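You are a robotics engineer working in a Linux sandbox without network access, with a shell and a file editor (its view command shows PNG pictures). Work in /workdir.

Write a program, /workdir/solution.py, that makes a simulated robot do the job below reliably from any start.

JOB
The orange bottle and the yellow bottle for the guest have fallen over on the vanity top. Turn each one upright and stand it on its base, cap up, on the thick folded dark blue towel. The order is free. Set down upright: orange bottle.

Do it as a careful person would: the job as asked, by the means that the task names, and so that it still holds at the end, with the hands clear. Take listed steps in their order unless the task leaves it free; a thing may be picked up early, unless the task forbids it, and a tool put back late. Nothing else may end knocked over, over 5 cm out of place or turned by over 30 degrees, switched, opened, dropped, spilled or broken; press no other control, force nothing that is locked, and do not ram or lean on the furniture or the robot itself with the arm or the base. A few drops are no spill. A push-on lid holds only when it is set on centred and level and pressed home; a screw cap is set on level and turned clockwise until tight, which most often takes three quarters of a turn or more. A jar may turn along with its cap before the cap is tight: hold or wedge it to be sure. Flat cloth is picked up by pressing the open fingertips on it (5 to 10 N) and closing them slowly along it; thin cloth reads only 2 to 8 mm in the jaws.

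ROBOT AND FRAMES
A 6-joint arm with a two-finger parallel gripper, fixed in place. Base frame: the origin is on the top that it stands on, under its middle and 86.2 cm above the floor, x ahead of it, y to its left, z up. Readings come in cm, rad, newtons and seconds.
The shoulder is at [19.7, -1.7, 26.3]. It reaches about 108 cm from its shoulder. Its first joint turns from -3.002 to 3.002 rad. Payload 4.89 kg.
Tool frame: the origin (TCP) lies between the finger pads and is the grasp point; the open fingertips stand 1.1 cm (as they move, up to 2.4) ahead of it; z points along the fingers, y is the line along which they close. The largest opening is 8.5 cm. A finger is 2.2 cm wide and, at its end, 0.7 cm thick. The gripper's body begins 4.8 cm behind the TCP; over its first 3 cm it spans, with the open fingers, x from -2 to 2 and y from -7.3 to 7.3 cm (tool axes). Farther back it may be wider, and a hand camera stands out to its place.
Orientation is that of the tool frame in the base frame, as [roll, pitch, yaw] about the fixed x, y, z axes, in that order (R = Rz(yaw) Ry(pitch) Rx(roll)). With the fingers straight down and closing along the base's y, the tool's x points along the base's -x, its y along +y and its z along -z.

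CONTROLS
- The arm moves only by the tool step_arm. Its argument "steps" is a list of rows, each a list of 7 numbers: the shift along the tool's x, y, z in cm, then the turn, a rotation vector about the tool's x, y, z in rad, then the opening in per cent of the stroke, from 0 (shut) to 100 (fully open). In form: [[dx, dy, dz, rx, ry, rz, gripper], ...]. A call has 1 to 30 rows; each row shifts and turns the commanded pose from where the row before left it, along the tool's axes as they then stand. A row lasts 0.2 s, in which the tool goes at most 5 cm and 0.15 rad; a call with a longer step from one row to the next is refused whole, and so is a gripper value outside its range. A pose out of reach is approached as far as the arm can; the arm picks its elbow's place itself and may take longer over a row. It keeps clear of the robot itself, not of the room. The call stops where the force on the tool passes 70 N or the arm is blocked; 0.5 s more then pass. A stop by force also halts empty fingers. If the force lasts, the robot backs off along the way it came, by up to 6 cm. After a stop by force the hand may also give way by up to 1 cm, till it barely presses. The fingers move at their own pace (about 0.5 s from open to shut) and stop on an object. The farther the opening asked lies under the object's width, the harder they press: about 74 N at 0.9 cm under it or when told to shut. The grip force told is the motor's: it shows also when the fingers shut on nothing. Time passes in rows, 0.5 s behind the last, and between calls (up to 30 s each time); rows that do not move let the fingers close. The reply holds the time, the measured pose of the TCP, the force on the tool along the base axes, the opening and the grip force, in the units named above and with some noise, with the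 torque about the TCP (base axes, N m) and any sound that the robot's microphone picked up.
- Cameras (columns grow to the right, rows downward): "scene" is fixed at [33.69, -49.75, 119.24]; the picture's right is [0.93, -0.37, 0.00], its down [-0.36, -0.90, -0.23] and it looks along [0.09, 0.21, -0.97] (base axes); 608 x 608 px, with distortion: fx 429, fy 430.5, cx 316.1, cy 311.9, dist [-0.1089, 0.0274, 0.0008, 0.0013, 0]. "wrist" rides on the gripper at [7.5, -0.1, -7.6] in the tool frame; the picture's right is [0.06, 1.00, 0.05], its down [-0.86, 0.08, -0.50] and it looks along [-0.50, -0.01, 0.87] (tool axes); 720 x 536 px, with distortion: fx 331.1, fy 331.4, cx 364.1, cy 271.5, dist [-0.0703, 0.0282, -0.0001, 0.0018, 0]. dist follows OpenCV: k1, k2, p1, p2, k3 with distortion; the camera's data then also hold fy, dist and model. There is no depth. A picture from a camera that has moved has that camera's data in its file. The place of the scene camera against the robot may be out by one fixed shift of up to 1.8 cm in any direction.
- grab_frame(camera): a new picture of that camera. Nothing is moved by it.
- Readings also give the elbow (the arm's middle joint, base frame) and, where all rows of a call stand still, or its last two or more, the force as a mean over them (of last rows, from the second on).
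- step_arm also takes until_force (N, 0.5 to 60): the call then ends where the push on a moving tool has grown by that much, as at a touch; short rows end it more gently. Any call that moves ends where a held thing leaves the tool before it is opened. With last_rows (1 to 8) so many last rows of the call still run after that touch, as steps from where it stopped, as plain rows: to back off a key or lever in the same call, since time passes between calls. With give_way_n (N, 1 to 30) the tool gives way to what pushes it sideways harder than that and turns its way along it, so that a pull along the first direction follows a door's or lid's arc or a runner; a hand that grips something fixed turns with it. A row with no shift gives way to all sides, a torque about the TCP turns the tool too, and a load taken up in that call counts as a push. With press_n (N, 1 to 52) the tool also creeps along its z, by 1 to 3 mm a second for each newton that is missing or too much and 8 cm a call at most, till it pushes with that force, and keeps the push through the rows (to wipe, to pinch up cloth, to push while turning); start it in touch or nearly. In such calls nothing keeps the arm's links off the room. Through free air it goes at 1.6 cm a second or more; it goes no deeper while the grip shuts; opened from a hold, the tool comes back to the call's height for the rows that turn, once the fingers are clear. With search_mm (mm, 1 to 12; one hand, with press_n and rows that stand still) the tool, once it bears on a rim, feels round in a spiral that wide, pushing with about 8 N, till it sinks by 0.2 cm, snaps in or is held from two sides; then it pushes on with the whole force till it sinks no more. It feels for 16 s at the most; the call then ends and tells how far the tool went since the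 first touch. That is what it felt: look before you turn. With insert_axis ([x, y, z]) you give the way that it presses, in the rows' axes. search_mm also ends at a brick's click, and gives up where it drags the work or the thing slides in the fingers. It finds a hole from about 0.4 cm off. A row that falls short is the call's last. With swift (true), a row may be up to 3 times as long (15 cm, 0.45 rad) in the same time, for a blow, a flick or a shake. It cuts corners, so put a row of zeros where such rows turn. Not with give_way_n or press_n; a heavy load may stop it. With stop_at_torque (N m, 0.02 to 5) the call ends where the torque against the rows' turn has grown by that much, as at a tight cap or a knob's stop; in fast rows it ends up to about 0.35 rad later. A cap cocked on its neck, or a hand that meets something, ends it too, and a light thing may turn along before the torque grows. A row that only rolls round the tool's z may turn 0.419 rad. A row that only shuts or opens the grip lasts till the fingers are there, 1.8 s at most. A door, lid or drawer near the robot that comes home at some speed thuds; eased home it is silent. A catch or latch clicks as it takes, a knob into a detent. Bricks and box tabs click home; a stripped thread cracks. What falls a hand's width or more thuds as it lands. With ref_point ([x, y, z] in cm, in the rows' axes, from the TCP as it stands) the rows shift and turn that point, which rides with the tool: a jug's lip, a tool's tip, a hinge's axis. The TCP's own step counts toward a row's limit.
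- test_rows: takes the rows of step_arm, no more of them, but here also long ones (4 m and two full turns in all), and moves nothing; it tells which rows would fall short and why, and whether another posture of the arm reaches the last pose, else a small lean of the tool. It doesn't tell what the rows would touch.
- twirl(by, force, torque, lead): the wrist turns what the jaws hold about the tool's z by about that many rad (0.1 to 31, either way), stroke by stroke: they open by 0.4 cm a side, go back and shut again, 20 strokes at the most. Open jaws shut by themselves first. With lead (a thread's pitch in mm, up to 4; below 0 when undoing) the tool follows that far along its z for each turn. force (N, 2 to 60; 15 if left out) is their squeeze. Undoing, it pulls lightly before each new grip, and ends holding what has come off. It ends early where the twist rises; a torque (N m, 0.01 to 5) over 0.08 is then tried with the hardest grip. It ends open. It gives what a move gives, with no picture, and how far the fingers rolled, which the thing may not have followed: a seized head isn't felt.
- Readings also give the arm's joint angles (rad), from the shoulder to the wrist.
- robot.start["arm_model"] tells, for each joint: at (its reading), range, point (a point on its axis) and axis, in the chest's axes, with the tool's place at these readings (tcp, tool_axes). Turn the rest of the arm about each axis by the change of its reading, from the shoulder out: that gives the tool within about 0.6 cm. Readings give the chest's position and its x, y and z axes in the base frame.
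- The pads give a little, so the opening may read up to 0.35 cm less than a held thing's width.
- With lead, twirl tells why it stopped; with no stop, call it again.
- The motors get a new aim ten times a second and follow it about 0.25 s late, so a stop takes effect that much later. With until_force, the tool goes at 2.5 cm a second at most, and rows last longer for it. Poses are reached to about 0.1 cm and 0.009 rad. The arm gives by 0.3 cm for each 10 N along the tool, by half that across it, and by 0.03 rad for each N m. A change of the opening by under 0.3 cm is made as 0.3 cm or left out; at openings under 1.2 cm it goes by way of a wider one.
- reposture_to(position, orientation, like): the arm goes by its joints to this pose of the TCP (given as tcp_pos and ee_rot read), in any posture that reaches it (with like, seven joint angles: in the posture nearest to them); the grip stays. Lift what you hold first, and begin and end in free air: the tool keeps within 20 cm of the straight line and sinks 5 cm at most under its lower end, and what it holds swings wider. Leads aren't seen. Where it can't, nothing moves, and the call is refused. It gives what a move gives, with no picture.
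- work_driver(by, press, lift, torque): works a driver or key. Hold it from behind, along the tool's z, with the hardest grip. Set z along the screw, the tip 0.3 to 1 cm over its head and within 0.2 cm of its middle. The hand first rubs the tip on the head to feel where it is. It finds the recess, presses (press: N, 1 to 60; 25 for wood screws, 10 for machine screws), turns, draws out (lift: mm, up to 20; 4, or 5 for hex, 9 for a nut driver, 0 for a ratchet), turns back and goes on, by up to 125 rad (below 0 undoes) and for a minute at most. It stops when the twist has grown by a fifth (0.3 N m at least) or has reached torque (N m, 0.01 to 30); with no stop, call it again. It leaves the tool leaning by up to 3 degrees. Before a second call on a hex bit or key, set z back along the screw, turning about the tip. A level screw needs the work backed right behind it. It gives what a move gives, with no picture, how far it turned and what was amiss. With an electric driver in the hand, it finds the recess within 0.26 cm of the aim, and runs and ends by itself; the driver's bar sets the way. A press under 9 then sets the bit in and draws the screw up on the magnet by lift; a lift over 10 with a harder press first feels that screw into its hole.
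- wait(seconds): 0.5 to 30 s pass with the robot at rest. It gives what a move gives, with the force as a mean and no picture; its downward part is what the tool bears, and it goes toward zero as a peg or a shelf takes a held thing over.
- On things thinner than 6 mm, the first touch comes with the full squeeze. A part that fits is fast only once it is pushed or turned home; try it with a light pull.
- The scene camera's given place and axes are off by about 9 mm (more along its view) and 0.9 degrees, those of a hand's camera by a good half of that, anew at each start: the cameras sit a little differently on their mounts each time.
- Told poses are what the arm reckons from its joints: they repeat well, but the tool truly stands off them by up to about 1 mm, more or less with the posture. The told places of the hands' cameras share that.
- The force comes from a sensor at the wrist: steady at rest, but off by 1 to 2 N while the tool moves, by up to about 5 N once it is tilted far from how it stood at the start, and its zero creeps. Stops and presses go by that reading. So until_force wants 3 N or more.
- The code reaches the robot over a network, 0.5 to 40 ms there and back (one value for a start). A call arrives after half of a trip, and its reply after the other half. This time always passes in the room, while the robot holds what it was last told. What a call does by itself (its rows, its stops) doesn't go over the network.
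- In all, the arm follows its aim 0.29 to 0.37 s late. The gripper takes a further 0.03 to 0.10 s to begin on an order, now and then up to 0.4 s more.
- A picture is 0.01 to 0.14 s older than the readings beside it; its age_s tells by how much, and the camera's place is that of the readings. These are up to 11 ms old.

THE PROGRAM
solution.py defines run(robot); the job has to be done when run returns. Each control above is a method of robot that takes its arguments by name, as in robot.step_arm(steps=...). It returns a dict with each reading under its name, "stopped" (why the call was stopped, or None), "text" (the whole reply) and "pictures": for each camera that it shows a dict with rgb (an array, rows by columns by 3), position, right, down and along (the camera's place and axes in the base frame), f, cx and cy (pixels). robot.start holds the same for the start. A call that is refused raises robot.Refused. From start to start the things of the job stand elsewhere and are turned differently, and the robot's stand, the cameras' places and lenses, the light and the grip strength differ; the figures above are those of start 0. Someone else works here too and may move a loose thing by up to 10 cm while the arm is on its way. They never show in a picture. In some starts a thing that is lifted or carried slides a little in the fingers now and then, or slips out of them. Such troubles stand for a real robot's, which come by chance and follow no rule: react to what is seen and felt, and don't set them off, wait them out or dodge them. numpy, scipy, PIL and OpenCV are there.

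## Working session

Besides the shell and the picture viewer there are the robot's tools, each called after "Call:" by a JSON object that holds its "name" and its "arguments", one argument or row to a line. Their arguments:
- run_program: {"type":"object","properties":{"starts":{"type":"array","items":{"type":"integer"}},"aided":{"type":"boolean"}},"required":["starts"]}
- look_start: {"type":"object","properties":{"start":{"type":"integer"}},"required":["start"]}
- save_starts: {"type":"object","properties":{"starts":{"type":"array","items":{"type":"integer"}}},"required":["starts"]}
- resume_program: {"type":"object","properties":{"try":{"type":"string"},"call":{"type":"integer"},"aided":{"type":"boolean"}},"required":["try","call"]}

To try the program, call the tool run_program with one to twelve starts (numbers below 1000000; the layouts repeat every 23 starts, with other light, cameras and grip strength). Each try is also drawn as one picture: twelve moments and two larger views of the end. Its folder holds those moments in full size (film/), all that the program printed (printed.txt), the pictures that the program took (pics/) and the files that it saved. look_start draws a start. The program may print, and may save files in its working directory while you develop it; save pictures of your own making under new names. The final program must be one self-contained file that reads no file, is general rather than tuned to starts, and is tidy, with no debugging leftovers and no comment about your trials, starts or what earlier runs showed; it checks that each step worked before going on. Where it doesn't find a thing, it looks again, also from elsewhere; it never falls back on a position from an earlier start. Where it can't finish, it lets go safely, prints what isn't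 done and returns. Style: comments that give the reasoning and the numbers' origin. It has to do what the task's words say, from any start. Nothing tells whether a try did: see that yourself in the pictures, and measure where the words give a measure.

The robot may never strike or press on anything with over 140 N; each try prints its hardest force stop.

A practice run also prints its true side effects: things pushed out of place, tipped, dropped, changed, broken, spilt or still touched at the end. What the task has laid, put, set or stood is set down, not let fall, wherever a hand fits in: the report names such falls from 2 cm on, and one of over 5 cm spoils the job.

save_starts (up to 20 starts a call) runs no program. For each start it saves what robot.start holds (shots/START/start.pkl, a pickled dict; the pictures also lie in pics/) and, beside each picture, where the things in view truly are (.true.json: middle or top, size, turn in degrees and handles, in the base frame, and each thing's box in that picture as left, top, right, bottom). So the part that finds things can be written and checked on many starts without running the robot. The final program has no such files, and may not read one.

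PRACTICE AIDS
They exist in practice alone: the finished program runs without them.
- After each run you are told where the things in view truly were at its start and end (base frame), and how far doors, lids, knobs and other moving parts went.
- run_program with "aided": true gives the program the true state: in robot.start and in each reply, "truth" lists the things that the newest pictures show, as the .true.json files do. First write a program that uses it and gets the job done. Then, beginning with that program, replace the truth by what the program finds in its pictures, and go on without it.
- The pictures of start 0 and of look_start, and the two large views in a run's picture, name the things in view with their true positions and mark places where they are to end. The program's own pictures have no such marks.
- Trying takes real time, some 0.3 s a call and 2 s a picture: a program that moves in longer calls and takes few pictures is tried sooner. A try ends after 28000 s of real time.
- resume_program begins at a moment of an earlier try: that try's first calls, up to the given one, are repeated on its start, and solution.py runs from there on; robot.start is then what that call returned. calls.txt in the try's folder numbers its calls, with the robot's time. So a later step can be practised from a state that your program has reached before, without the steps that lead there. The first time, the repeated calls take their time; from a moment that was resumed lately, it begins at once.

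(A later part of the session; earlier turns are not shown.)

```bash
cd /workdir && cat src/a_geo.py src/b_view.py
```

```text
"""Stand the orange and the yellow bottle upright on the folded dark blue towel.

The hand camera surveys the vanity top. The survey pictures calibrate that
camera, give a height map of whatever stands about, and show the towel and the
bottles, whose outlines are fitted with a shape model. Each bottle, lying or
standing, is then gripped, turned upright, pressed into the soft towel to make
itself a seat, and let go. Every step is checked by grip, force or picture, and
a bottle that has moved, slipped or leans is looked for and taken again.

Lengths are in cm, angles in rad, forces in N; places are in the base frame.
"""
import contextlib
import copy
import itertools
from dataclasses import dataclass

import cv2
import numpy as np
from scipy import ndimage
from scipy.interpolate import PchipInterpolator
from scipy.optimize import least_squares
from scipy.spatial import cKDTree
from scipy.spatial.distance import cdist
from scipy.spatial.transform import Rotation

UP = np.array([0.0, 0.0, 1.0])
DEG = np.pi / 180
OPEN = 8.5  # the gripper's largest opening


# ---------------------------------------------------------------- geometry

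def unit(v):
    v = np.asarray(v, float)
    return v / np.maximum(np.linalg.norm(v, axis=-1, keepdims=True), 1e-12)


def level(v):
    """The horizontal part of a vector."""
    return np.asarray(v, float) * [1, 1, 0]


def heading(angle):
    return np.stack([np.cos(angle), np.sin(angle), np.zeros_like(angle)], axis=-1)


def turn(rotvec):
    return Rotation.from_rotvec(np.array(rotvec, float)).as_matrix()


def turn_vector(matrix):
    return Rotation.from_matrix(np.array(matrix)).as_rotvec()


def turn_between(a, b):
    """The smallest rotation vector that takes direction a to direction b."""
    axis = np.cross(a, b)
    return unit(axis) * np.arctan2(np.linalg.norm(axis), a @ b)


def axes_from(z, x_hint):
    z = unit(z)
    x = unit(x_hint - z * (z @ x_hint))
    return np.column_stack([x, np.cross(z, x), z])


def grid_of(*ranges):
    return np.stack(np.meshgrid(*ranges, indexing="ij"), axis=-1).astype(float)


class Pose:
    """A place p and axes R (as columns), or an array of such."""

    def __init__(self, p, R):
        shape = np.broadcast_shapes(np.shape(p)[:-1], np.shape(R)[:-2])
        self.p = np.broadcast_to(np.asarray(p, float), shape + (3,))
        self.R = np.broadcast_to(np.asarray(R, float), shape + (3, 3))

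    @staticmethod
    def join(poses):
        return Pose(np.concatenate([pose.p.reshape(-1, 3) for pose in poses]),
                    np.concatenate([pose.R.reshape(-1, 3, 3) for pose in poses]))

    def __len__(self):
        return len(self.p)

    def __getitem__(self, k):
        return Pose(self.p[k], self.R[k])

    def __matmul__(self, other):
        return Pose(self.p + (self.R @ other.p[..., None])[..., 0], self.R @ other.R)

    def inverse(self):
        back = np.swapaxes(self.R, -1, -2)
        return Pose(-(back @ self.p[..., None])[..., 0], back)

    def apply(self, points):
        return points @ np.swapaxes(self.R, -1, -2) + (self.p if self.p.ndim == 1 else self.p[:, None])

    def shifted(self, by):
        return Pose(self.p + by, self.R)

    def backed(self, by):
        return self.shifted(-by * self.R[..., 2])

    def off(self, other):
        """Distance and angle to another pose."""
        return np.linalg.norm(other.p - self.p), np.linalg.norm(turn_vector(self.R.T @ other.R))


# -------------------------------------------------------------- kinematics

# Link sizes as robot.start["arm_model"] gives them.
HUB = np.array([6.0, 0.0, 26.3])  # where the first two joint axes cross
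UPPER_ARM, FOREARM, WRIST_SIDE, WRIST_LINK, TOOL_LENGTH = 42.5, 39.2, 13.4, 10.0, 24.2
# The six moving joints' ranges from the same model, less a margin. The fifth
# is kept positive, so that the wrist never passes through its singular pose.
JOINT_LOW = np.array([-2.94, -1.63, 0.12, -1.12, 0.15, -3.03])
JOINT_HIGH = np.array([2.94, 1.93, 2.83, 4.73, 2.94, 3.03])


def joints_for(poses, spare=0.0):
    """Joint angles (elbow up) for each tool pose; NaN where a joint has not that much of its range to spare."""
    p, R = poses.p.reshape(-1, 3), poses.R.reshape(-1, 3, 3)
    x, y, z = R[:, :, 0], R[:, :, 1], R[:, :, 2]
    wrist = p - TOOL_LENGTH * z - HUB
    with np.errstate(invalid="ignore"):
        q1 = np.arctan2(wrist[:, 1], wrist[:, 0]) - np.arcsin(WRIST_SIDE / np.hypot(wrist[:, 0], wrist[:, 1]))
        out = np.column_stack([np.cos(q1), np.sin(q1), 0 * q1])
        side = np.cross(UP, out)
        link = unit(np.cross(z, side))
        reach = ((wrist - WRIST_LINK * link) * out).sum(1)
        rise = wrist[:, 2] - WRIST_LINK * link[:, 2]
        bend = (reach ** 2 + rise ** 2 - UPPER_ARM ** 2 - FOREARM ** 2) / (2 * UPPER_ARM * FOREARM)
        q3 = np.arccos(np.minimum(bend, 1))
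        q2 = np.arctan2(reach, rise) - np.arctan2(FOREARM * np.sin(q3), UPPER_ARM + FOREARM * np.cos(q3))
        q4 = q2 + q3 + np.arctan2(link[:, 2], (link * out).sum(1))
        q4 = (q4 + 1.33) % (2 * np.pi) - 1.33  # wrapped in the gap of that joint's range
        q5 = np.arccos((z * side).sum(1))
        q6 = np.arctan2((link * y).sum(1), -(link * x).sum(1))
        q = np.column_stack([q1, q2, q3, q4, q5, q6])
        q[~((q > JOINT_LOW + spare) & (q < JOINT_HIGH - spare)).all(1)] = np.nan
    return q


def skeleton(q):
    """For rows of joint angles: the arm's side axis, elbow, forearm end, wrist and tool axes."""
    q1, q2, q3, q4, q5, q6 = (q[:, k, None] for k in range(6))
    out = np.cos(q1) * [1, 0, 0] + np.sin(q1) * [0, 1, 0]
    side = np.cross(UP, out)
    elbow = HUB + UPPER_ARM * (np.sin(q2) * out + np.cos(q2) * UP)
    cuff = elbow + FOREARM * (np.sin(q2 + q3) * out + np.cos(q2 + q3) * UP)
    link = np.cos(q4 - q2 - q3) * out + np.sin(q4 - q2 - q3) * UP
    wrist = cuff + WRIST_SIDE * side + WRIST_LINK * link
    z = np.sin(q5) * np.cross(side, link) + np.cos(q5) * side
    x = -np.cos(q6) * link - np.sin(q6) * np.cross(z, link)
    return side, elbow, cuff, wrist, np.stack([x, np.cross(z, x), z], axis=2)


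def poses_at(q):
    _, _, _, wrist, R = skeleton(q)
    return Pose(wrist + TOOL_LENGTH * R[:, :, 2], R)


# ---------------------------------------------------------------- pictures

def finger_tip(width):
    """How far the fingertips stand ahead of the TCP: they swing from 2.4 (shut) to 1.1 (open)."""
    return 2.4 - 1.3 * (width / OPEN) ** 2


def finger_boxes(width):
    """Corners (low, high) of boxes round the +y finger in the tool frame, at an opening."""
    inner, tip = width / 2, finger_tip(width)
    return [((-1.1, inner, tip - 3.8), (1.1, inner + 0.9, tip)),
            ((-1.4, inner, tip - 5.9), (1.4, inner + 2.6, tip - 3.6)),
            ((-2.0, 0.0, -8.0), (2.0, 6.3 + width / 8.5, -4.8))]


class View:
    """A picture freed of lens distortion, with its camera's pose and colour maps."""

    def __init__(self, picture, tool=None, width=None):
        rgb = np.ascontiguousarray(picture["rgb"], np.uint8)
        lens = np.array([[picture["f"], 0, picture["cx"]],
                         [0, picture.get("fy", picture["f"]), picture["cy"]], [0, 0, 1]], float)
        border = 20  # straightening the barrel distortion pushes the rim outward
        self.K = lens + [[0, 0, border], [0, 0, border], [0, 0, 0]]
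        self.size = (rgb.shape[1] + 2 * border, rgb.shape[0] + 2 * border)
        dist = np.asarray(picture.get("dist", np.zeros(5)), float)
        mx, my = cv2.initUndistortRectifyMap(lens, dist, None, self.K, self.size, cv2.CV_32FC1)
        self.rgb = cv2.remap(rgb, mx, my, cv2.INTER_CUBIC, borderMode=cv2.BORDER_REPLICATE)
        self.framed = ((mx > 2) & (my > 2) & (mx < rgb.shape[1] - 3) & (my < rgb.shape[0] - 3)).astype(np.uint8)
        clear = self.framed.copy()
        self.told = Pose(picture["position"], axes_from(picture["along"], np.asarray(picture["right"], float)))
        self.pose = self.told
        self.tool, self.width = tool, width
        if tool is not None:
            self._blank_fingers(clear)
        self.clear = clear > 0  # pixels that show the room
        self._maps = {}

    def _blank_fingers(self, clear):
        """The fingers are the dark, grey pixels near where the fingers must be."""
        near = np.zeros_like(clear)
        for (low, high), sign in itertools.product(finger_boxes(self.width), (1, -1)):
            corners = np.array(list(itertools.product(*zip(np.subtract(low, 0.7), np.add(high, 0.7)))))
            uv, depth = self.project(self.tool.apply(corners * [1, sign, 1]))
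            cv2.fillConvexPoly(near, cv2.convexHull(uv[depth > 0.3].astype(np.int32)), 1)
        smooth = cv2.blur(self.rgb, (3, 3)).astype(int)
        grey = (np.ptp(smooth, axis=2) < 0.3 * smooth.max(2) + 8) & (smooth.max(2) < 110)
        fingers = cv2.morphologyEx(near * grey, cv2.MORPH_OPEN, np.ones((7, 7), np.uint8))  # not cords or shadows
        fingers = cv2.morphologyEx(fingers, cv2.MORPH_CLOSE, np.ones((31, 31), np.uint8))  # with the pads' light edges
        clear[cv2.dilate(fingers, np.ones((7, 7), np.uint8)) > 0] = 0

    def without(self, bottles, colour=None):
        """This view, less what these bottles hide; what has the given colour is in front of them."""
        view = copy.copy(self)
        in_front = self.colour(colour) > 0 if colour else False
        for bottle in bottles:
            view.clear = view.clear & ((bottle.silhouette(self, 0.4) == 0) | in_front)
        return view

    def project(self, points):
        local = (points - self.pose.p) @ self.pose.R
        depth = local[..., 2]
        return local[..., :2] / np.maximum(depth, 0.3)[..., None] * self.K[[0, 1], [0, 1]] + self.K[:2, 2], depth

    def local_rays(self, uv):
        flat = (np.asarray(uv, float) - self.K[:2, 2]) / self.K[[0, 1], [0, 1]]
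        return np.concatenate([flat, np.ones_like(flat[..., :1])], axis=-1)

    def rays_into_jaws(self):
        """Pixels strewn over the picture's middle, and points along their rays in the tool frame.

        Points behind a finger are put far away.
        """
        uv = grid_of(np.arange(-250, 250, 18) + self.K[0, 2], np.arange(0, self.size[1], 18)).reshape(-1, 2)
        uv += np.random.default_rng(0).uniform(0, 18, uv.shape)
        uv = uv[self.sample(self.framed, uv) > 0.99]
        rays = (self.tool.inverse() @ self.pose).apply(unit(self.local_rays(uv))[:, None] * np.geomspace(2, 20, 48)[:, None])
        mirrored = np.where([False, True, False], np.abs(rays), rays)
        for low, high in finger_boxes(self.width):
            within = ((mirrored > np.subtract(low, [0.2, 0, 0.2])) & (mirrored < np.add(high, 0.2))).all(-1)
            rays[within.cumsum(1) > 0] = 99
        return uv, rays

    def at_height(self, uv, z):
        """Where the rays through these pixels meet the level z."""
        rays = self.local_rays(uv) @ self.pose.R.T
        return self.pose.p + rays * ((z - self.pose.p[2]) / np.minimum(rays[..., 2], -1e-3))[..., None]

    def sample(self, image, uv):
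        """The image at these pixels, interpolated; zero outside the picture."""
        return ndimage.map_coordinates(image, [uv[..., 1], uv[..., 0]], order=1, output=np.float32)

    def shows(self, uv, depth):
        shown = self.sample(self.clear.view(np.uint8), uv) > 0.99
        if self.tool is not None and depth.size and depth.min() < 10:
            # The fingers hide neither what is on the camera's side of them nor the middle of their gap.
            x, y, z = np.moveaxis((self.tool.inverse() @ self.pose).apply(self.local_rays(uv) * depth[..., None]), -1, 0)
            shown |= ((x > 2) | ((np.abs(y) < 1.2) & (z > -4))) & (depth < 10) & (self.sample(self.framed, uv) > 0.99)
        return shown & (depth > 1.5)

    def balanced(self):
        """The picture with the colour cast taken out; the white top comes to about 1."""
        if "balanced" not in self._maps:
            rgb = cv2.GaussianBlur(self.rgb.astype(np.float32), (0, 0), 0.8)
            some = rgb[::4, ::4][self.clear[::4, ::4]]
            some = some[(np.ptp(some, axis=1) < 0.3 * some.max(1)) & (some.max(1) < 250)]
            white = np.full(3, 160.0)
            if len(some) > 100:
                white = np.median(some[some.min(1) >= np.percentile(some.min(1), 75)], axis=0)
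            self._maps["balanced"] = (rgb / np.maximum(white, 20)).astype(np.float32)
        return self._maps["balanced"]

    def colour(self, name):
        """Mask of the pixels that have one of HUES."""
        if name not in self._maps:
            hue, saturation, value = cv2.split(cv2.cvtColor(self.balanced(), cv2.COLOR_RGB2HSV))
            low, high = HUES[name]
            chroma = saturation * value * ((hue > low) & (hue < high) & (saturation > PALE))
            # A blurred edge lies where the colour has fallen to half, whatever is behind it.
            mask = (chroma > 0.045) & (chroma > 0.5 * cv2.dilate(chroma, np.ones((5, 5), np.uint8)))
            mask = cv2.morphologyEx(mask.astype(np.uint8), cv2.MORPH_OPEN, np.ones((3, 3), np.uint8))
            count, patches = cv2.connectedComponents(mask)
            vivid = np.bincount(patches[(saturation > VIVID) & (chroma > 0.09) & (mask > 0)], minlength=count)
            self._maps[name] = (vivid > 0.1 * np.bincount(patches.ravel()))[patches].astype(np.uint8)
        return self._maps[name]

    def blueness(self):
        """The saturation of blue pixels, zero for all others."""
        hue, saturation, value = cv2.split(cv2.cvtColor(self.balanced(), cv2.COLOR_RGB2HSV))
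        return saturation * ((hue > 205) & (hue < 240) & (value > 0.1))

    def whiteness(self):
        """Mask of the pixels that may be the bare top, lit or in shade."""
        _, saturation, value = cv2.split(cv2.cvtColor(self.balanced(), cv2.COLOR_RGB2HSV))
        return cv2.erode(((saturation < 0.2) & (value > 0.4)).astype(np.uint8), np.ones((3, 3), np.uint8))


# As measured in balanced pictures: the bottles' hues (degrees) and their least
# saturation, face on and at their rims, which mirror the white top.
HUES = {"orange": (8, 37), "yellow": (40, 66)}
VIVID, PALE = 0.55, 0.25


def calibrate(views):
    """The small pose by which the hand camera sits off its told place.

    Rays to one feature from two survey poses meet only if the camera's seat is
    right, and the hand is turned differently for each picture.
    """
    sift, matcher = cv2.SIFT_create(1200, contrastThreshold=0.015), cv2.BFMatcher()
    found = []
    for view in views:
        inner = cv2.erode(view.clear.astype(np.uint8), np.ones((15, 15), np.uint8))
        found.append(sift.detectAndCompute(cv2.cvtColor(view.rgb, cv2.COLOR_RGB2GRAY), inner))

    def miss(seat, a, b, rays_a, rays_b):
        pose_a, pose_b = a.told @ seat, b.told @ seat
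        base = unit(pose_b.p - pose_a.p)
        ra, rb = rays_a @ pose_a.R.T, rays_b @ pose_b.R.T
        na, nb = np.cross(base, ra), np.cross(base, rb)
        return a.K[0, 0] * (na * rb).sum(1) / np.sqrt((na ** 2).sum(1) + (nb ** 2).sum(1) + 1e-9)  # pixels

    def seat_of(x):
        return Pose(x[:3], turn(x[3:]))

    pairs = []
    for i, j in itertools.combinations(range(len(views)), 2):
        (keys_a, marks_a), (keys_b, marks_b) = found[i], found[j]
        if len(keys_a) < 10 or len(keys_b) < 10:
            continue
        good = [m for m, n in matcher.knnMatch(marks_a, marks_b, k=2) if m.distance < 0.75 * n.distance]
        if len(good) >= 10:
            rays_a = unit(views[i].local_rays([keys_a[m.queryIdx].pt for m in good]))
            rays_b = unit(views[j].local_rays([keys_b[m.trainIdx].pt for m in good]))
            sane = np.abs(miss(seat_of(np.zeros(6)), views[i], views[j], rays_a, rays_b)) < 12
            pairs.append((views[i], views[j], rays_a[sane], rays_b[sane]))
    spread = np.array([0.4] * 3 + [0.5 * DEG] * 3)  # the told error of the camera's place and axes
    x = np.zeros(6)
    for softness in (2.0, 0.4):
        x = least_squares(lambda y: np.concatenate([miss(seat_of(y), *pair) for pair in pairs] + [0.3 * y / spread]),
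                          x, x_scale=spread, loss="cauchy", f_scale=softness).x
    return seat_of(x)


def height_image(view, others):
    """Height at every second pixel (NaN if unsure), by sweeping level planes through neighbouring views."""
    half = np.array([[0.5, 0, -0.25], [0, 0.5, -0.25], [0, 0, 1]])
    size = (view.size[0] // 2, view.size[1] // 2)

    def small(v):
        rgb = cv2.resize(v.rgb, size, interpolation=cv2.INTER_AREA).astype(np.float32)
        # Mostly the blue channel: it also parts yellow and orange from white.
        grey = rgb @ np.float32([0.2, 0.3, 0.5])
        return grey - grey.mean(), cv2.erode(cv2.resize(v.clear.astype(np.uint8), size), np.ones((9, 9), np.uint8))

    def mean(image):
        return cv2.blur(image, (7, 7))

    def plane_to_image(v, z):
        return half @ v.K @ v.pose.R.T @ np.column_stack([[1, 0, 0], [0, 1, 0], z * UP - v.pose.p])

    heights = np.arange(-4.0, 32.0, 0.75)
    own, own_clear = small(view)
    own_mean = mean(own)
    own_var = mean(own * own) - own_mean ** 2
    smalls = [small(other) for other in others]
    score = np.zeros((len(heights),) + own.shape, np.float32)
    for k, z in enumerate(heights):
        back = np.linalg.inv(plane_to_image(view, z))
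        total, count = np.zeros_like(own), np.zeros_like(own)
        for other, (image, clear) in zip(others, smalls):
            warp = plane_to_image(other, z) @ back
            moved = cv2.warpPerspective(image, warp, size, flags=cv2.INTER_LINEAR | cv2.WARP_INVERSE_MAP)
            seen = cv2.warpPerspective(clear, warp, size, flags=cv2.INTER_NEAREST | cv2.WARP_INVERSE_MAP)
            moved_mean = mean(moved)
            spread = np.sqrt((own_var + 1) * (np.maximum(mean(moved * moved) - moved_mean ** 2, 0) + 1))
            total += seen * np.maximum((mean(own * moved) - own_mean * moved_mean) / spread, 0)
            count += seen
        score[k] = total / np.maximum(count, 2)  # one neighbour alone is no proof
    best = score.argmax(0)
    peak = score.max(0)
    rival = np.where(np.abs(np.arange(len(heights))[:, None, None] - best) > 4, score, 0).max(0)
    sure = (own_clear > 0) & (peak > 0.7) & (peak - rival > 0.12) & (best > 0) & (best < len(heights) - 1)
    # True surfaces give connected patches of like height; false matches give specks.
    patches = np.where(sure, best, -9).astype(np.int16)
    cv2.filterSpeckles(patches, -9, 25, 1)
    v, u = np.nonzero(patches >= 0)
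    k = best[v, u]
    below, at, above = score[k - 1, v, u], score[k, v, u], score[k + 1, v, u]
    z = np.full(own.shape, np.nan)
    z[v, u] = heights[k] + 0.75 * (above - below) / (2 * (2 * at - above - below) + 1e-6)
    return z


def surface_points(views):
    """Points on the things in view, kept where other views agree rather than see through them."""
    images = []
    for view in views:
        others = sorted((v for v in views if v is not view), key=lambda v: np.linalg.norm(v.pose.p - view.pose.p))
        images.append(height_image(view, others[:4]))
    kept = []
    for view, image in zip(views, images):
        v, u = np.nonzero(np.isfinite(image))
        points = view.at_height(np.column_stack([u, v]) * 2 + 0.5, image[v, u])
        votes = np.zeros(len(points))
        for other, other_image in zip(views, images):
            if other is not view:
                uv = (other.project(points)[0] - 0.5) / 2
                z = ndimage.map_coordinates(other_image, [uv[:, 1], uv[:, 0]], order=0, cval=np.nan)
                votes += np.abs(z - points[:, 2]) < 1.0
                votes -= 0.7 * (z < points[:, 2] - 4)
        kept.append(points[votes >= 1])
    return np.concatenate(kept)
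```

```bash
cd /workdir && cat src/e_plan.py src/f_arm.py; cat dev/t52.py; cat dev/sub.py
```

```text
# ---------------------------------------------------------------- planning

STAND_OFF = 8.0  # the hand comes and goes along its z by this much, which frees the fingers from a bottle
LIFT = 4.0  # a bottle goes straight up by this much before it is carried off
HOVER = 6.5  # and arrives this far over its place, which allows for a slide of 4 cm in the fingers
SINK = 2.6  # how far a bottle sinks into the towel by its weight, as measured by touch
LEAN = 5 * DEG  # the first bottle is stood with this much lean, so that it can only settle against the second
NUDGE = 0.3  # the second is then tipped toward it by this much at the shoulder, so that they share the lean


@dataclass
class Grip:
    cost: float
    take: Pose  # the tool's pose for gripping
    hold: Pose  # the tool's pose in the bottle's frame once the jaws have squared it
    width: float


def roomy(width):
    """The opening at which the fingers pass a bottle of this width freely."""
    return min(OPEN, width + 3.0)


def strain(q):
    """A cost for joints near the end of their range, which would leave no room for corrections."""
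    spare = np.minimum(q - JOINT_LOW, JOINT_HIGH - q)
    return (np.maximum(1 - spare / 0.3, 0) ** 2).sum(1)


def pose_costs(room, stages, bottle=None):
    """For alternatives that each pass through these stages (poses, opening, hold): their cost, infinite if out of reach."""
    joints = [joints_for(poses, 0.04) for poses, _, _ in stages]
    sound = np.all([np.abs(q - joints[0]).max(1) < 1.0 for q in joints], axis=0)
    costs = np.full(len(sound), np.inf)
    if sound.any():
        costs[sound] = np.max([room.crowding(q[sound], width, bottle, hold) + strain(q[sound])
                               for q, (_, width, hold) in zip(joints, stages)], axis=0)
    return costs


def watch_pose(room, eye, target, twist=0.0):
    """A tool pose from which the hand camera sees the target, as near to this eye and twist as it can be."""
    easy = room.at([50, 18, 55])
    poses, costs = [], []
    for pull, more in itertools.product(np.linspace(0, 1, 15), (0, 0.4, -0.4, 0.8, -0.8)):
        place = eye + pull * (easy - eye)
        out = unit(level(place - HUB))
        R = turn(turn_between(-UP, unit(target - place))) @ axes_from(-UP, turn(UP * (twist + more)) @ np.cross(UP, out))
        poses.append(Pose(place, R @ turn([-8 * DEG, 0, 0])))  # aimed low, as the fingers hide the picture's foot
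        costs.append(2 * pull + 0.5 * abs(more))
    tools = Pose.join(poses) @ room.camera.inverse()
    return tools[np.argmin(costs + 3 * pose_costs(room, [(tools, OPEN, None)]))]


def holds_for(bottle, face, tilt, height, short, camera):
    """The tool's poses in a bottle's frame, for arrays of these choices.

    The hand comes from one of the four sides (0 and 2: it then grips the flat
    faces), tilted toward the cap, at a height on the bottle, stopping a little
    short of its axis, with the camera toward the cap (1) or the foot (-1).
    """
    toward, cos, sin = heading(face * 90 * DEG), np.cos(tilt)[:, None], np.sin(tilt)[:, None]
    z, x = -cos * toward - sin * UP, camera[:, None] * (cos * UP - sin * toward)
    return Pose(np.outer(height * bottle.length, UP) + short[:, None] * toward, np.stack([x, np.cross(z, x), z], -1))


def palm_gaps(bottle, holds):
    """For tool poses in a bottle's frame, its gap to the palm, which is 4 wide and begins 4.8 behind the TCP."""
    points = holds.inverse().apply(bottle.shape.rings[:, ::12].reshape(-1, 3) * bottle.length)
    return np.where(np.abs(points[..., 0]) < 2, points[..., 2], np.inf).min(-1) + 4.8


def grips_for(room, bottle, faces=(0, 1, 2, 3)):
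    """The best few ways to grip a bottle by its body, as it lies or stands."""
    lying = bottle.lean > 45 * DEG
    frame = bottle.pose
    if lying:  # a slight roll is left to the jaws, so that both fingertips stay off the table
        up = frame.R.T @ UP
        roll = (np.arctan2(up[1], up[0]) + 45 * DEG) % (90 * DEG) - 45 * DEG
        frame = frame @ Pose(np.zeros(3), turn(UP * np.clip(roll, -12 * DEG, 12 * DEG)))
    heights = (0.42, 0.48, 0.54, 0.6, 0.76) if lying else (0.56, 0.62, 0.67, 0.72)
    face, tilt, height, short, camera = grid_of(faces, np.arange(0, 56, 5) * DEG, heights,
                                                np.arange(-0.8, 1.7, 0.4), (1, -1)).reshape(-1, 5).T
    holds = holds_for(bottle, face, tilt, height, short, camera)
    broad = face % 2 == 1
    widths = 2 * bottle.length * np.where(broad, *bottle.shape.section(height).T[:2])
    palm = palm_gaps(bottle, holds)
    rest = ball_gaps(placed(holds, hand_balls(room.camera, OPEN)[FINGER_BALLS + PALM_BALLS:]), bottle.balls())
    costs = tightness(rest, 1.0) + 2 * np.maximum(widths - 7.0, 0)
    if lying:  # near its centre of mass
        costs += 6 * (height - 0.42) ** 2 + 3 * broad * (height - 0.4) + 0.2 * short ** 2 + tightness(palm, 1.3)
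    else:  # by its flat faces, high enough to hang plumb, deep in the hand, and so that the camera sees past the cap
        costs += 30 * (height - 0.67) ** 2 + broad + 0.12 * (short + 0.8) ** 2 + 0.5 * (camera < 0) + 2 * tilt ** 2
    usable = np.nonzero((palm > 0.4) & (rest > 0.2) & (widths < OPEN - 0.35))[0]

    # Where the wrist cannot meet the bottle squarely, the hand comes askew and the jaws turn the bottle.
    k, skew = (a.ravel() for a in np.meshgrid(usable, np.array([0, 6, -6, 12, -12, 24, -24, 36, -36]) * DEG))
    square = frame @ holds[k]
    takes = Pose(square.p, turn(np.outer(skew, UP)) @ square.R)
    costs = costs[k] + (np.abs(skew) / (14 * DEG if lying else 22 * DEG)) ** 1.5
    tips = (takes.p + finger_tip(widths[k])[:, None] * takes.R[:, :, 2])[:, 2]
    tips -= 1.1 * np.abs(takes.R[:, 2, 0]) + (widths[k] / 2 + 0.7) * np.abs(takes.R[:, 2, 1])
    costs += tightness(tips - room.table, 0.7)
    sound = (costs < 6) & (takes.R[:, 2, 2] < (-0.5 if lying else 0.1))
    k, takes, costs = k[sound], takes[sound], costs[sound]
    if not len(k):
        return []
    costs += pose_costs(room, [(poses, OPEN, None) for poses in
                               (takes, takes.backed(STAND_OFF), takes.shifted(LIFT * UP))], bottle)
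    grips = {}
    for i in np.argsort(costs)[:np.isfinite(costs).sum()]:
        kind = face[k[i]], round(tilt[k[i]] / DEG) // 10, camera[k[i]]
        if kind not in grips and len(grips) < 10:
            grips[kind] = Grip(costs[i], takes[i], holds[k[i]], widths[k[i]])
    return list(grips.values())


def arrival(tools):
    """Where the hand ends its way with a bottle that it is to set down at these tool poses: higher, and a little short."""
    return tools.shifted((SINK + HOVER) * UP - 4 * unit(level(tools.R[..., 2])))


def stand_costs(room, bottle, grip, stands):
    """What it costs to bring the gripped bottle to each of these standing poses, and to leave it there."""
    tools = stands @ grip.hold
    return pose_costs(room, [(tools.shifted(-UP), roomy(grip.width), None), (arrival(tools), grip.width, grip.hold),
                             (tools.backed(STAND_OFF), roomy(grip.width), None)], bottle)


def plate_costs(room, bottle, stands):
    """A cost for standing a bottle close to the robot's plate, which may reach out over the towel."""
    return 3 * tightness(box_gaps(placed(stands, bottle.balls()), *room.STAND[0]) - 0.5, 1.5)


def ranked(room, bottle, options):
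    """From (grip, standing poses, further costs), the (cost, grip, standing pose) within reach, the best first."""
    plans = []
    for grip, stands, costs in options:
        costs = costs + grip.cost + stand_costs(room, bottle, grip, stands) + plate_costs(room, bottle, stands)
        order = np.argsort(costs)[:np.isfinite(costs).sum()]
        sectors = np.arctan2(stands.R[order, 1, 0], stands.R[order, 0, 0]) // (20 * DEG)  # the best for each heading
        plans += [(costs[k], grip, stands[k]) for k in order[np.unique(sectors, return_index=True)[1]]]
    return sorted(plans, key=lambda plan: plan[0])


def plans_for_top(room, bottle, grips):
    """Ways to stand a bottle on the bare top nearby, turned so that it can then be taken by its flat faces."""
    spots, free = room.bare[:, :3], room.bare[:, 3]
    spot_costs = 2 * tightness(free - 3.5, 6.5) + 0.01 * np.linalg.norm(level(spots - bottle.on_axis(0.42)), axis=1)
    spot_costs += 0.03 * np.maximum(np.abs(np.linalg.norm(level(spots - HUB), axis=1) - 55) - 15, 0)  # easy reach
    spot_costs += tightness(-room.towel.inside(spots) - 4, 4.0)
    for other in room.bottles.values():
        spot_costs += (other.shape is not bottle.shape) * tightness(np.linalg.norm(level(spots - other.middle), axis=1) - 10, 6.0)
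    chosen = []
    for k in np.argsort(spot_costs):
        if len(chosen) < 8 and np.all(np.linalg.norm(spots[chosen] - spots[k], axis=1) > 5):
            chosen.append(k)
    yaws = turn(np.outer(np.arange(0, 360, 12) * DEG, UP))
    stands = Pose.join([Pose(spots[chosen, None], yaws)])
    next_holds = holds_for(bottle, *grid_of((0, 2), [5 * DEG], [0.67], [-0.8], [1]).reshape(-1, 5).T)
    next_costs = np.min([pose_costs(room, [(stands @ hold, OPEN, None), ((stands @ hold).backed(STAND_OFF), OPEN, None)],
                                    bottle) for hold in next_holds], axis=0)
    return ranked(room, bottle, [(grip, stands, np.repeat(spot_costs[chosen], len(yaws)) + next_costs) for grip in grips])


def facing(grip, ways):
    """The axes of an upright bottle for which the gripping hand is on the side of each of these headings."""
    return turn(np.outer(ways - np.arctan2(*-grip.hold.R[1::-1, 2]), UP))


def leaning_side(bottle):
    """The level direction of the flat face toward which a standing bottle leans."""
    side = unit(level(bottle.pose.R[:, 1]))
    return side if side @ bottle.axis > 0 else -side


def plans_for_second(room, bottle, first):
    """Ways to stand a bottle with its narrow edge under the first one's lean, the hand on its far side."""
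    side = leaning_side(first)
    askew = np.arange(-24, 25, 8) * DEG
    options = []
    for grip in grips_for(room, bottle, (0, 2)):
        stands = Pose.join([beside(first, bottle, R) for R in facing(grip, np.arctan2(side[1], side[0]) + askew)])
        options.append((grip, stands, (askew / (25 * DEG)) ** 2 + tightness(room.towel.inside(stands.p) - 3, 2.0)))
    return [plan for plan in ranked(room, bottle, options) if room.towel.inside(plan[2].p) > 2.5]


def plans_for_first(room, bottle, second):
    """Ways to stand the first bottle on the towel, leaning toward a place to which the second can be brought."""
    grips, second_grips = grips_for(room, bottle, (0, 2)), grips_for(room, second, (0, 2))
    if not second_grips:
        return []
    u, v, way = grid_of(np.arange(-6, 7, 1.5), np.arange(-4.5, 5, 1.5), np.arange(0, 360, 12) * DEG).reshape(-1, 3).T
    middles = room.towel.pose.apply(np.column_stack([u, v, -SINK + 0 * u]))
    apart = (0.12 * bottle.length + 0.2 * second.length + 1) * heading(way)  # half a thickness, half a width, the lean
    feet, second_feet = middles - apart / 2, middles + apart / 2
    leaning = turn(LEAN * np.cross(UP, heading(way)))
    costs = 3 * tightness(room.towel.inside(feet) - 3, 5.0) + 3 * tightness(room.towel.inside(second_feet) - 3, 5.0)
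    costs += plate_costs(room, second, Pose(second_feet, turn(np.outer(way, UP))))
    costs += 0.03 * np.maximum(5 - room.local(middles + 25 * heading(way))[:, 1], 0)  # not to topple off the top
    for dent in room.dents:  # where it did not stand well before
        costs += tightness(np.linalg.norm(level(feet - dent), axis=1), 4.0)
    crosswise = Pose(feet, leaning @ turn(np.outer(way + 90 * DEG, UP)))
    best = np.argsort(costs + plate_costs(room, bottle, crosswise))[:500]
    way, feet, second_feet, leaning, costs = (a[best] for a in (way, feet, second_feet, leaning, costs))
    then = copy.copy(room)
    then.bottles = {}
    costs += np.min([grip.cost + stand_costs(then, second, grip, Pose(second_feet, facing(grip, way)))
                     for grip in second_grips], axis=0)
    return ranked(room, bottle, [(grip, Pose(feet, leaning @ facing(grip, way + hand)), costs)
                                 for grip in grips for hand in (90 * DEG, -90 * DEG)])


def beside(first, bottle, axes, rise=0.0):
    """The pose with these axes in which a bottle just clears the leaning first one, its foot higher by rise."""
    side = leaning_side(first)
    own, theirs = bottle.at(Pose(np.zeros(3), axes)).points(), first.points() - first.pose.p
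    own_heights, their_heights = own[:, :, 2].mean(1) + rise, theirs[:, :, 2].mean(1)
    lid = 0.4 * (their_heights > 0.9 * first.length)  # the lid's hinge and thumb tab stand out
    distance = ((theirs @ side).max(1) + lid
                + np.interp(their_heights, own_heights, (own @ -side).max(1), left=-9, right=-9)).max()
    # Its edge is to meet the middle of the first one's shoulder.
    ring = own[len(own) // 2]
    aside = level(first.on_axis(0.6) - first.pose.p - ring[np.argmin(ring @ side)])
    # The gap closes as its foot meets the towel, which then begins to give under the first bottle.
    gap = np.interp(rise, (0, SINK + 1, SINK + HOVER), (-0.1, 0.15, 0.8))
    return Pose(first.pose.p + rise * UP + aside + (distance + gap - aside @ side) * side, axes)


def line(start, goal, ease=np.linspace(0, 1, 21)[:, None]):
    return Pose(start.p + ease * (goal.p - start.p), start.R @ turn(ease * turn_vector(start.R.T @ goal.R)))


def reachable(path):
    """As much of a path as the arm can follow."""
    return path[np.minimum(np.arange(len(path)), np.isfinite(joints_for(path[1:])[:, 0]).cumprod().sum())]


def route(room, start, goal, width, bottle=None, hold=None):
    """The best of several arched paths between two tool poses: cost, path and its crowding; None if all would touch.

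    The tool goes straight and turns either way round, or goes as the joints take it.
    """
    t = np.linspace(0, 1, 81)[:, None]
    ease = 3 * t ** 2 - 2 * t ** 3
    spare = np.minimum(0.5 * t - 0.15, 0)  # the arm may begin at the very end of its reach
    ends = joints_for(Pose.join([start, goal]), spare[[0, -1]])
    if np.isnan(ends).any():
        return None
    pointer = UP if hold is None else hold.R.T @ UP  # what is tipped no more than needed: the bottle, or the tool
    swing = turn_between(start.R @ pointer, goal.R @ pointer)
    twist = turn_vector(start.R.T @ turn(-swing) @ goal.R) @ pointer
    ways = [Pose(start.p + ease * (goal.p - start.p), turn(ease * swing) @ start.R @ turn(ease * angle * pointer))
            for angle in (twist, twist - np.copysign(2 * np.pi, twist))]
    ways.append(poses_at(ends[0] + ease * (ends[1] - ends[0])))
    least, best = np.inf, None
    for way, arch, aside in itertools.product(ways, (0, 7, 14, 22, 32, 44), (0, 16, -16)):
        path = way.shifted(3 * t * (1 - t) * arch * UP + 3 * ease * (1 - ease) * aside * room.vanity.R[:, 1])
        q = joints_for(path, spare)
        steps = np.abs(np.diff(q, axis=0)).max(1)
        cost = 0.006 * (arch + abs(aside)) + 0.05 * steps.sum()
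        if not (steps.max() < 0.25 and cost < least):
            continue
        crowding = room.crowding(q, width, bottle, hold) + tightness(path.p[:, 2] - room.table - 2.5, 3.0)
        # However tight the ends are, the path has to leave that behind within a few centimetres.
        near_ends = np.maximum(1 - cdist(path.p, path.p[[0, -1]]) / 6, 0)
        excess = (crowding - (near_ends * crowding[[0, -1]]).max(1)).max()
        cost += 2 * excess + 2 * crowding.mean() + 0.3 * strain(q).max()
        if hold is not None:  # should the bottle slip, it is to land on the top, not on the floor
            cost += 0.05 * np.maximum(10 - room.local(path.p)[:, 1], 0).mean()
            leans = np.arccos(np.clip((path.R @ pointer)[:, 2], -1, 1))
            cost += 3 * (leans.max() - leans[[0, -1]].max())  # tipped, it may turn in the fingers
        if cost < least and excess < 2.5:
            least, best = cost, (cost, path, crowding)
    return best


# --------------------------------------------------------------------- arm

class Trouble(Exception):
    """A step did not work out; the job goes on from a new look."""


class NoWay(Trouble):
    """The arm cannot make a move as things stand."""


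class Slid(Trouble):
    """The robot stopped because the bottle moved in the fingers, which still hold it."""


def rows_along(poses, opening):
    """The rows of step_arm that lead from each of these poses to the next."""
    steps = poses[:-1].inverse() @ poses[1:]
    return np.column_stack([steps.p, turn_vector(steps.R), np.full(len(steps), opening)]).tolist()


def paced(path, pace):
    """Poses along a path, at most pace cm (and a like turn of tool and joints) apart, closer at both ends."""
    steps = path[:-1].inverse() @ path[1:]
    turns = turn_vector(steps.R)
    joints = np.nan_to_num(np.abs(np.diff(joints_for(path), axis=0)).max(1))
    sizes = np.max([np.linalg.norm(steps.p, axis=1), 34 * np.linalg.norm(turns, axis=1), 25 * joints], axis=0)
    gone = np.concatenate([[0], np.cumsum(sizes + 1e-9)]) / pace
    rows = np.ones(int(np.ceil(gone[-1])))
    if pace > 1:
        rows = np.concatenate([[0.3, 0.65], rows[1:], [0.65, 0.3]])
    at = np.interp(np.concatenate([[0], np.cumsum(rows)]) / rows.sum() * gone[-1], gone, np.arange(len(gone)))
    k = np.minimum(at.astype(int), len(steps) - 1)
    part = (at - k)[:, None]
    return path[k] @ Pose(part * steps.p[k], turn(part * turns[k]))


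class Arm:
    """The robot's controls, in poses and centimetres."""

    def __init__(self, robot):
        self.robot = robot
        self.reading = robot.start
        self.opening = 100.0  # per cent, as last asked
        self.seat = Pose(np.zeros(3), np.eye(3))
        self.told_camera = self.pose.inverse() @ self.look().told

    @property
    def pose(self):
        return Pose(self.reading["tcp_pos"], Rotation.from_euler("xyz", self.reading["ee_rot"]).as_matrix())

    @property
    def width(self):
        return self.reading["gripper_width"]

    def look(self):
        view = View(self.robot.grab_frame(camera="wrist")["pictures"]["wrist"], self.pose, self.width)
        view.pose = view.told @ self.seat
        return view

    def overview(self):
        return View(self.robot.grab_frame(camera="scene")["pictures"]["scene"])

    def rest(self, seconds=0.5):
        """Stand still; gives the mean upward force on the tool."""
        self.reading = self.robot.wait(seconds=seconds)
        return self.reading["mean force"][2]

    def grip(self, width):
        self.opening = float(np.clip(100 * width / OPEN, 0, 100))
        self.reading = self.robot.step_arm(steps=[[0, 0, 0, 0, 0, 0, self.opening]] * 3)

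    def can_follow(self, poses):
        """Whether the robot itself expects to reach these poses, one after the other."""
        poses = poses[np.unique(np.linspace(0, len(poses) - 1, 28).round().astype(int))]
        try:
            reply = self.robot.test_rows(steps=rows_along(Pose.join([self.pose, poses]), self.opening))
        except self.robot.Refused:
            return False
        return "row" not in str(reply.get("would fall short"))

    def follow(self, path, pace, **guard):
        """Go along a path at pace cm a row; gives why the robot stopped, if it did."""
        rows = rows_along(paced(path, pace), self.opening)
        for k in range(0, len(rows), 30):
            try:
                self.reading = self.robot.step_arm(steps=rows[k:k + 30], **guard)
            except self.robot.Refused as refusal:
                return str(refusal)
            if self.reading["stopped"]:
                return self.reading["stopped"]
        return None
# in-hand tracker evaluation. args: l|s [variant file]
import sys,os;A=sys.argv[1:];sys.argv=sys.argv[:1]
os.environ['OMP_NUM_THREADS']=os.environ['OPENBLAS_NUM_THREADS']='1'
exec(open('/workdir/dev/rn.py').read());cv2.setNumThreads(1)
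for f in ('f_arm','g_job'): exec(open('/workdir/src/%s.py'%f).read())
for f in A[1:]: exec(open(f).read() if f.endswith('.py') else f)
from multiprocessing import Pool
class FA:
    def __init__(s,v): s.v=v;s.pose=v.tool;s.width=v.width
    def grip(s,w): pass
    def look(s): return s.v
def one(e):
    get,_=snaps(e['run']);sh=ORANGE if e['c']=='orange' else YELLOW;o=[]
    for i,(k,p,R) in enumerate(e['its'][:4]):
        v=get(k)
        if i==0:
            j=Job.__new__(Job);j.arm=FA(v);L=j.close_on(Bottle(sh,Pose(*e['pre'][1:]),e['L']))
        else: L.track(v)
        b=L.held_by(v.tool);y=v.tool.R[:,1];d=b.axis-R[:,2];n=unit(np.cross(y,R[:,2]));t=Bottle(sh,Pose(p,R),e['L'])
        o.append([d@n/DEG,d@y/DEG,(b.middle-t.middle)@R[:,2],(b.middle-t.middle)@n])
    return np.array(o)
D=[e for e in pickle.load(open('/workdir/tmp/holds2.pkl','rb')) if e['lying']==(A[0]=='l')]
t0=time.time();R=Pool(2).map(one,D,1)
for e,r in zip(D,R):
    if np.abs(r[-1,:2]).max()>4.5 or abs(r[-1,2])>1: print(e['run'],e['its'][0][0],e['hd'],' '.join('(%.0f,%.0f,%.1f)'%tuple(x[:3]) for x in r))
E=np.abs(np.array([r[-1] for r in R]));print(len(E),'mean',E.mean(0),'p90',np.percentile(E,90,axis=0),'%.0fs'%(time.time()-t0))
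def sub(f,a,b):
    f='/workdir/'+('' if '/' in f else 'src/')+f;s=open(f).read(); assert s.count(a)==1,(f,s.count(a),a); open(f,'w').write(s.replace(a,b,1))
def cut(f,a,z,b):
    "replace from the start of a up to (not including) z"
    f='/workdir/'+('' if '/' in f else 'src/')+f;s=open(f).read(); i=s.index(a); j=s.index(z,i) if z else len(s); open(f,'w').write(s[:i]+b+s[j:])
```

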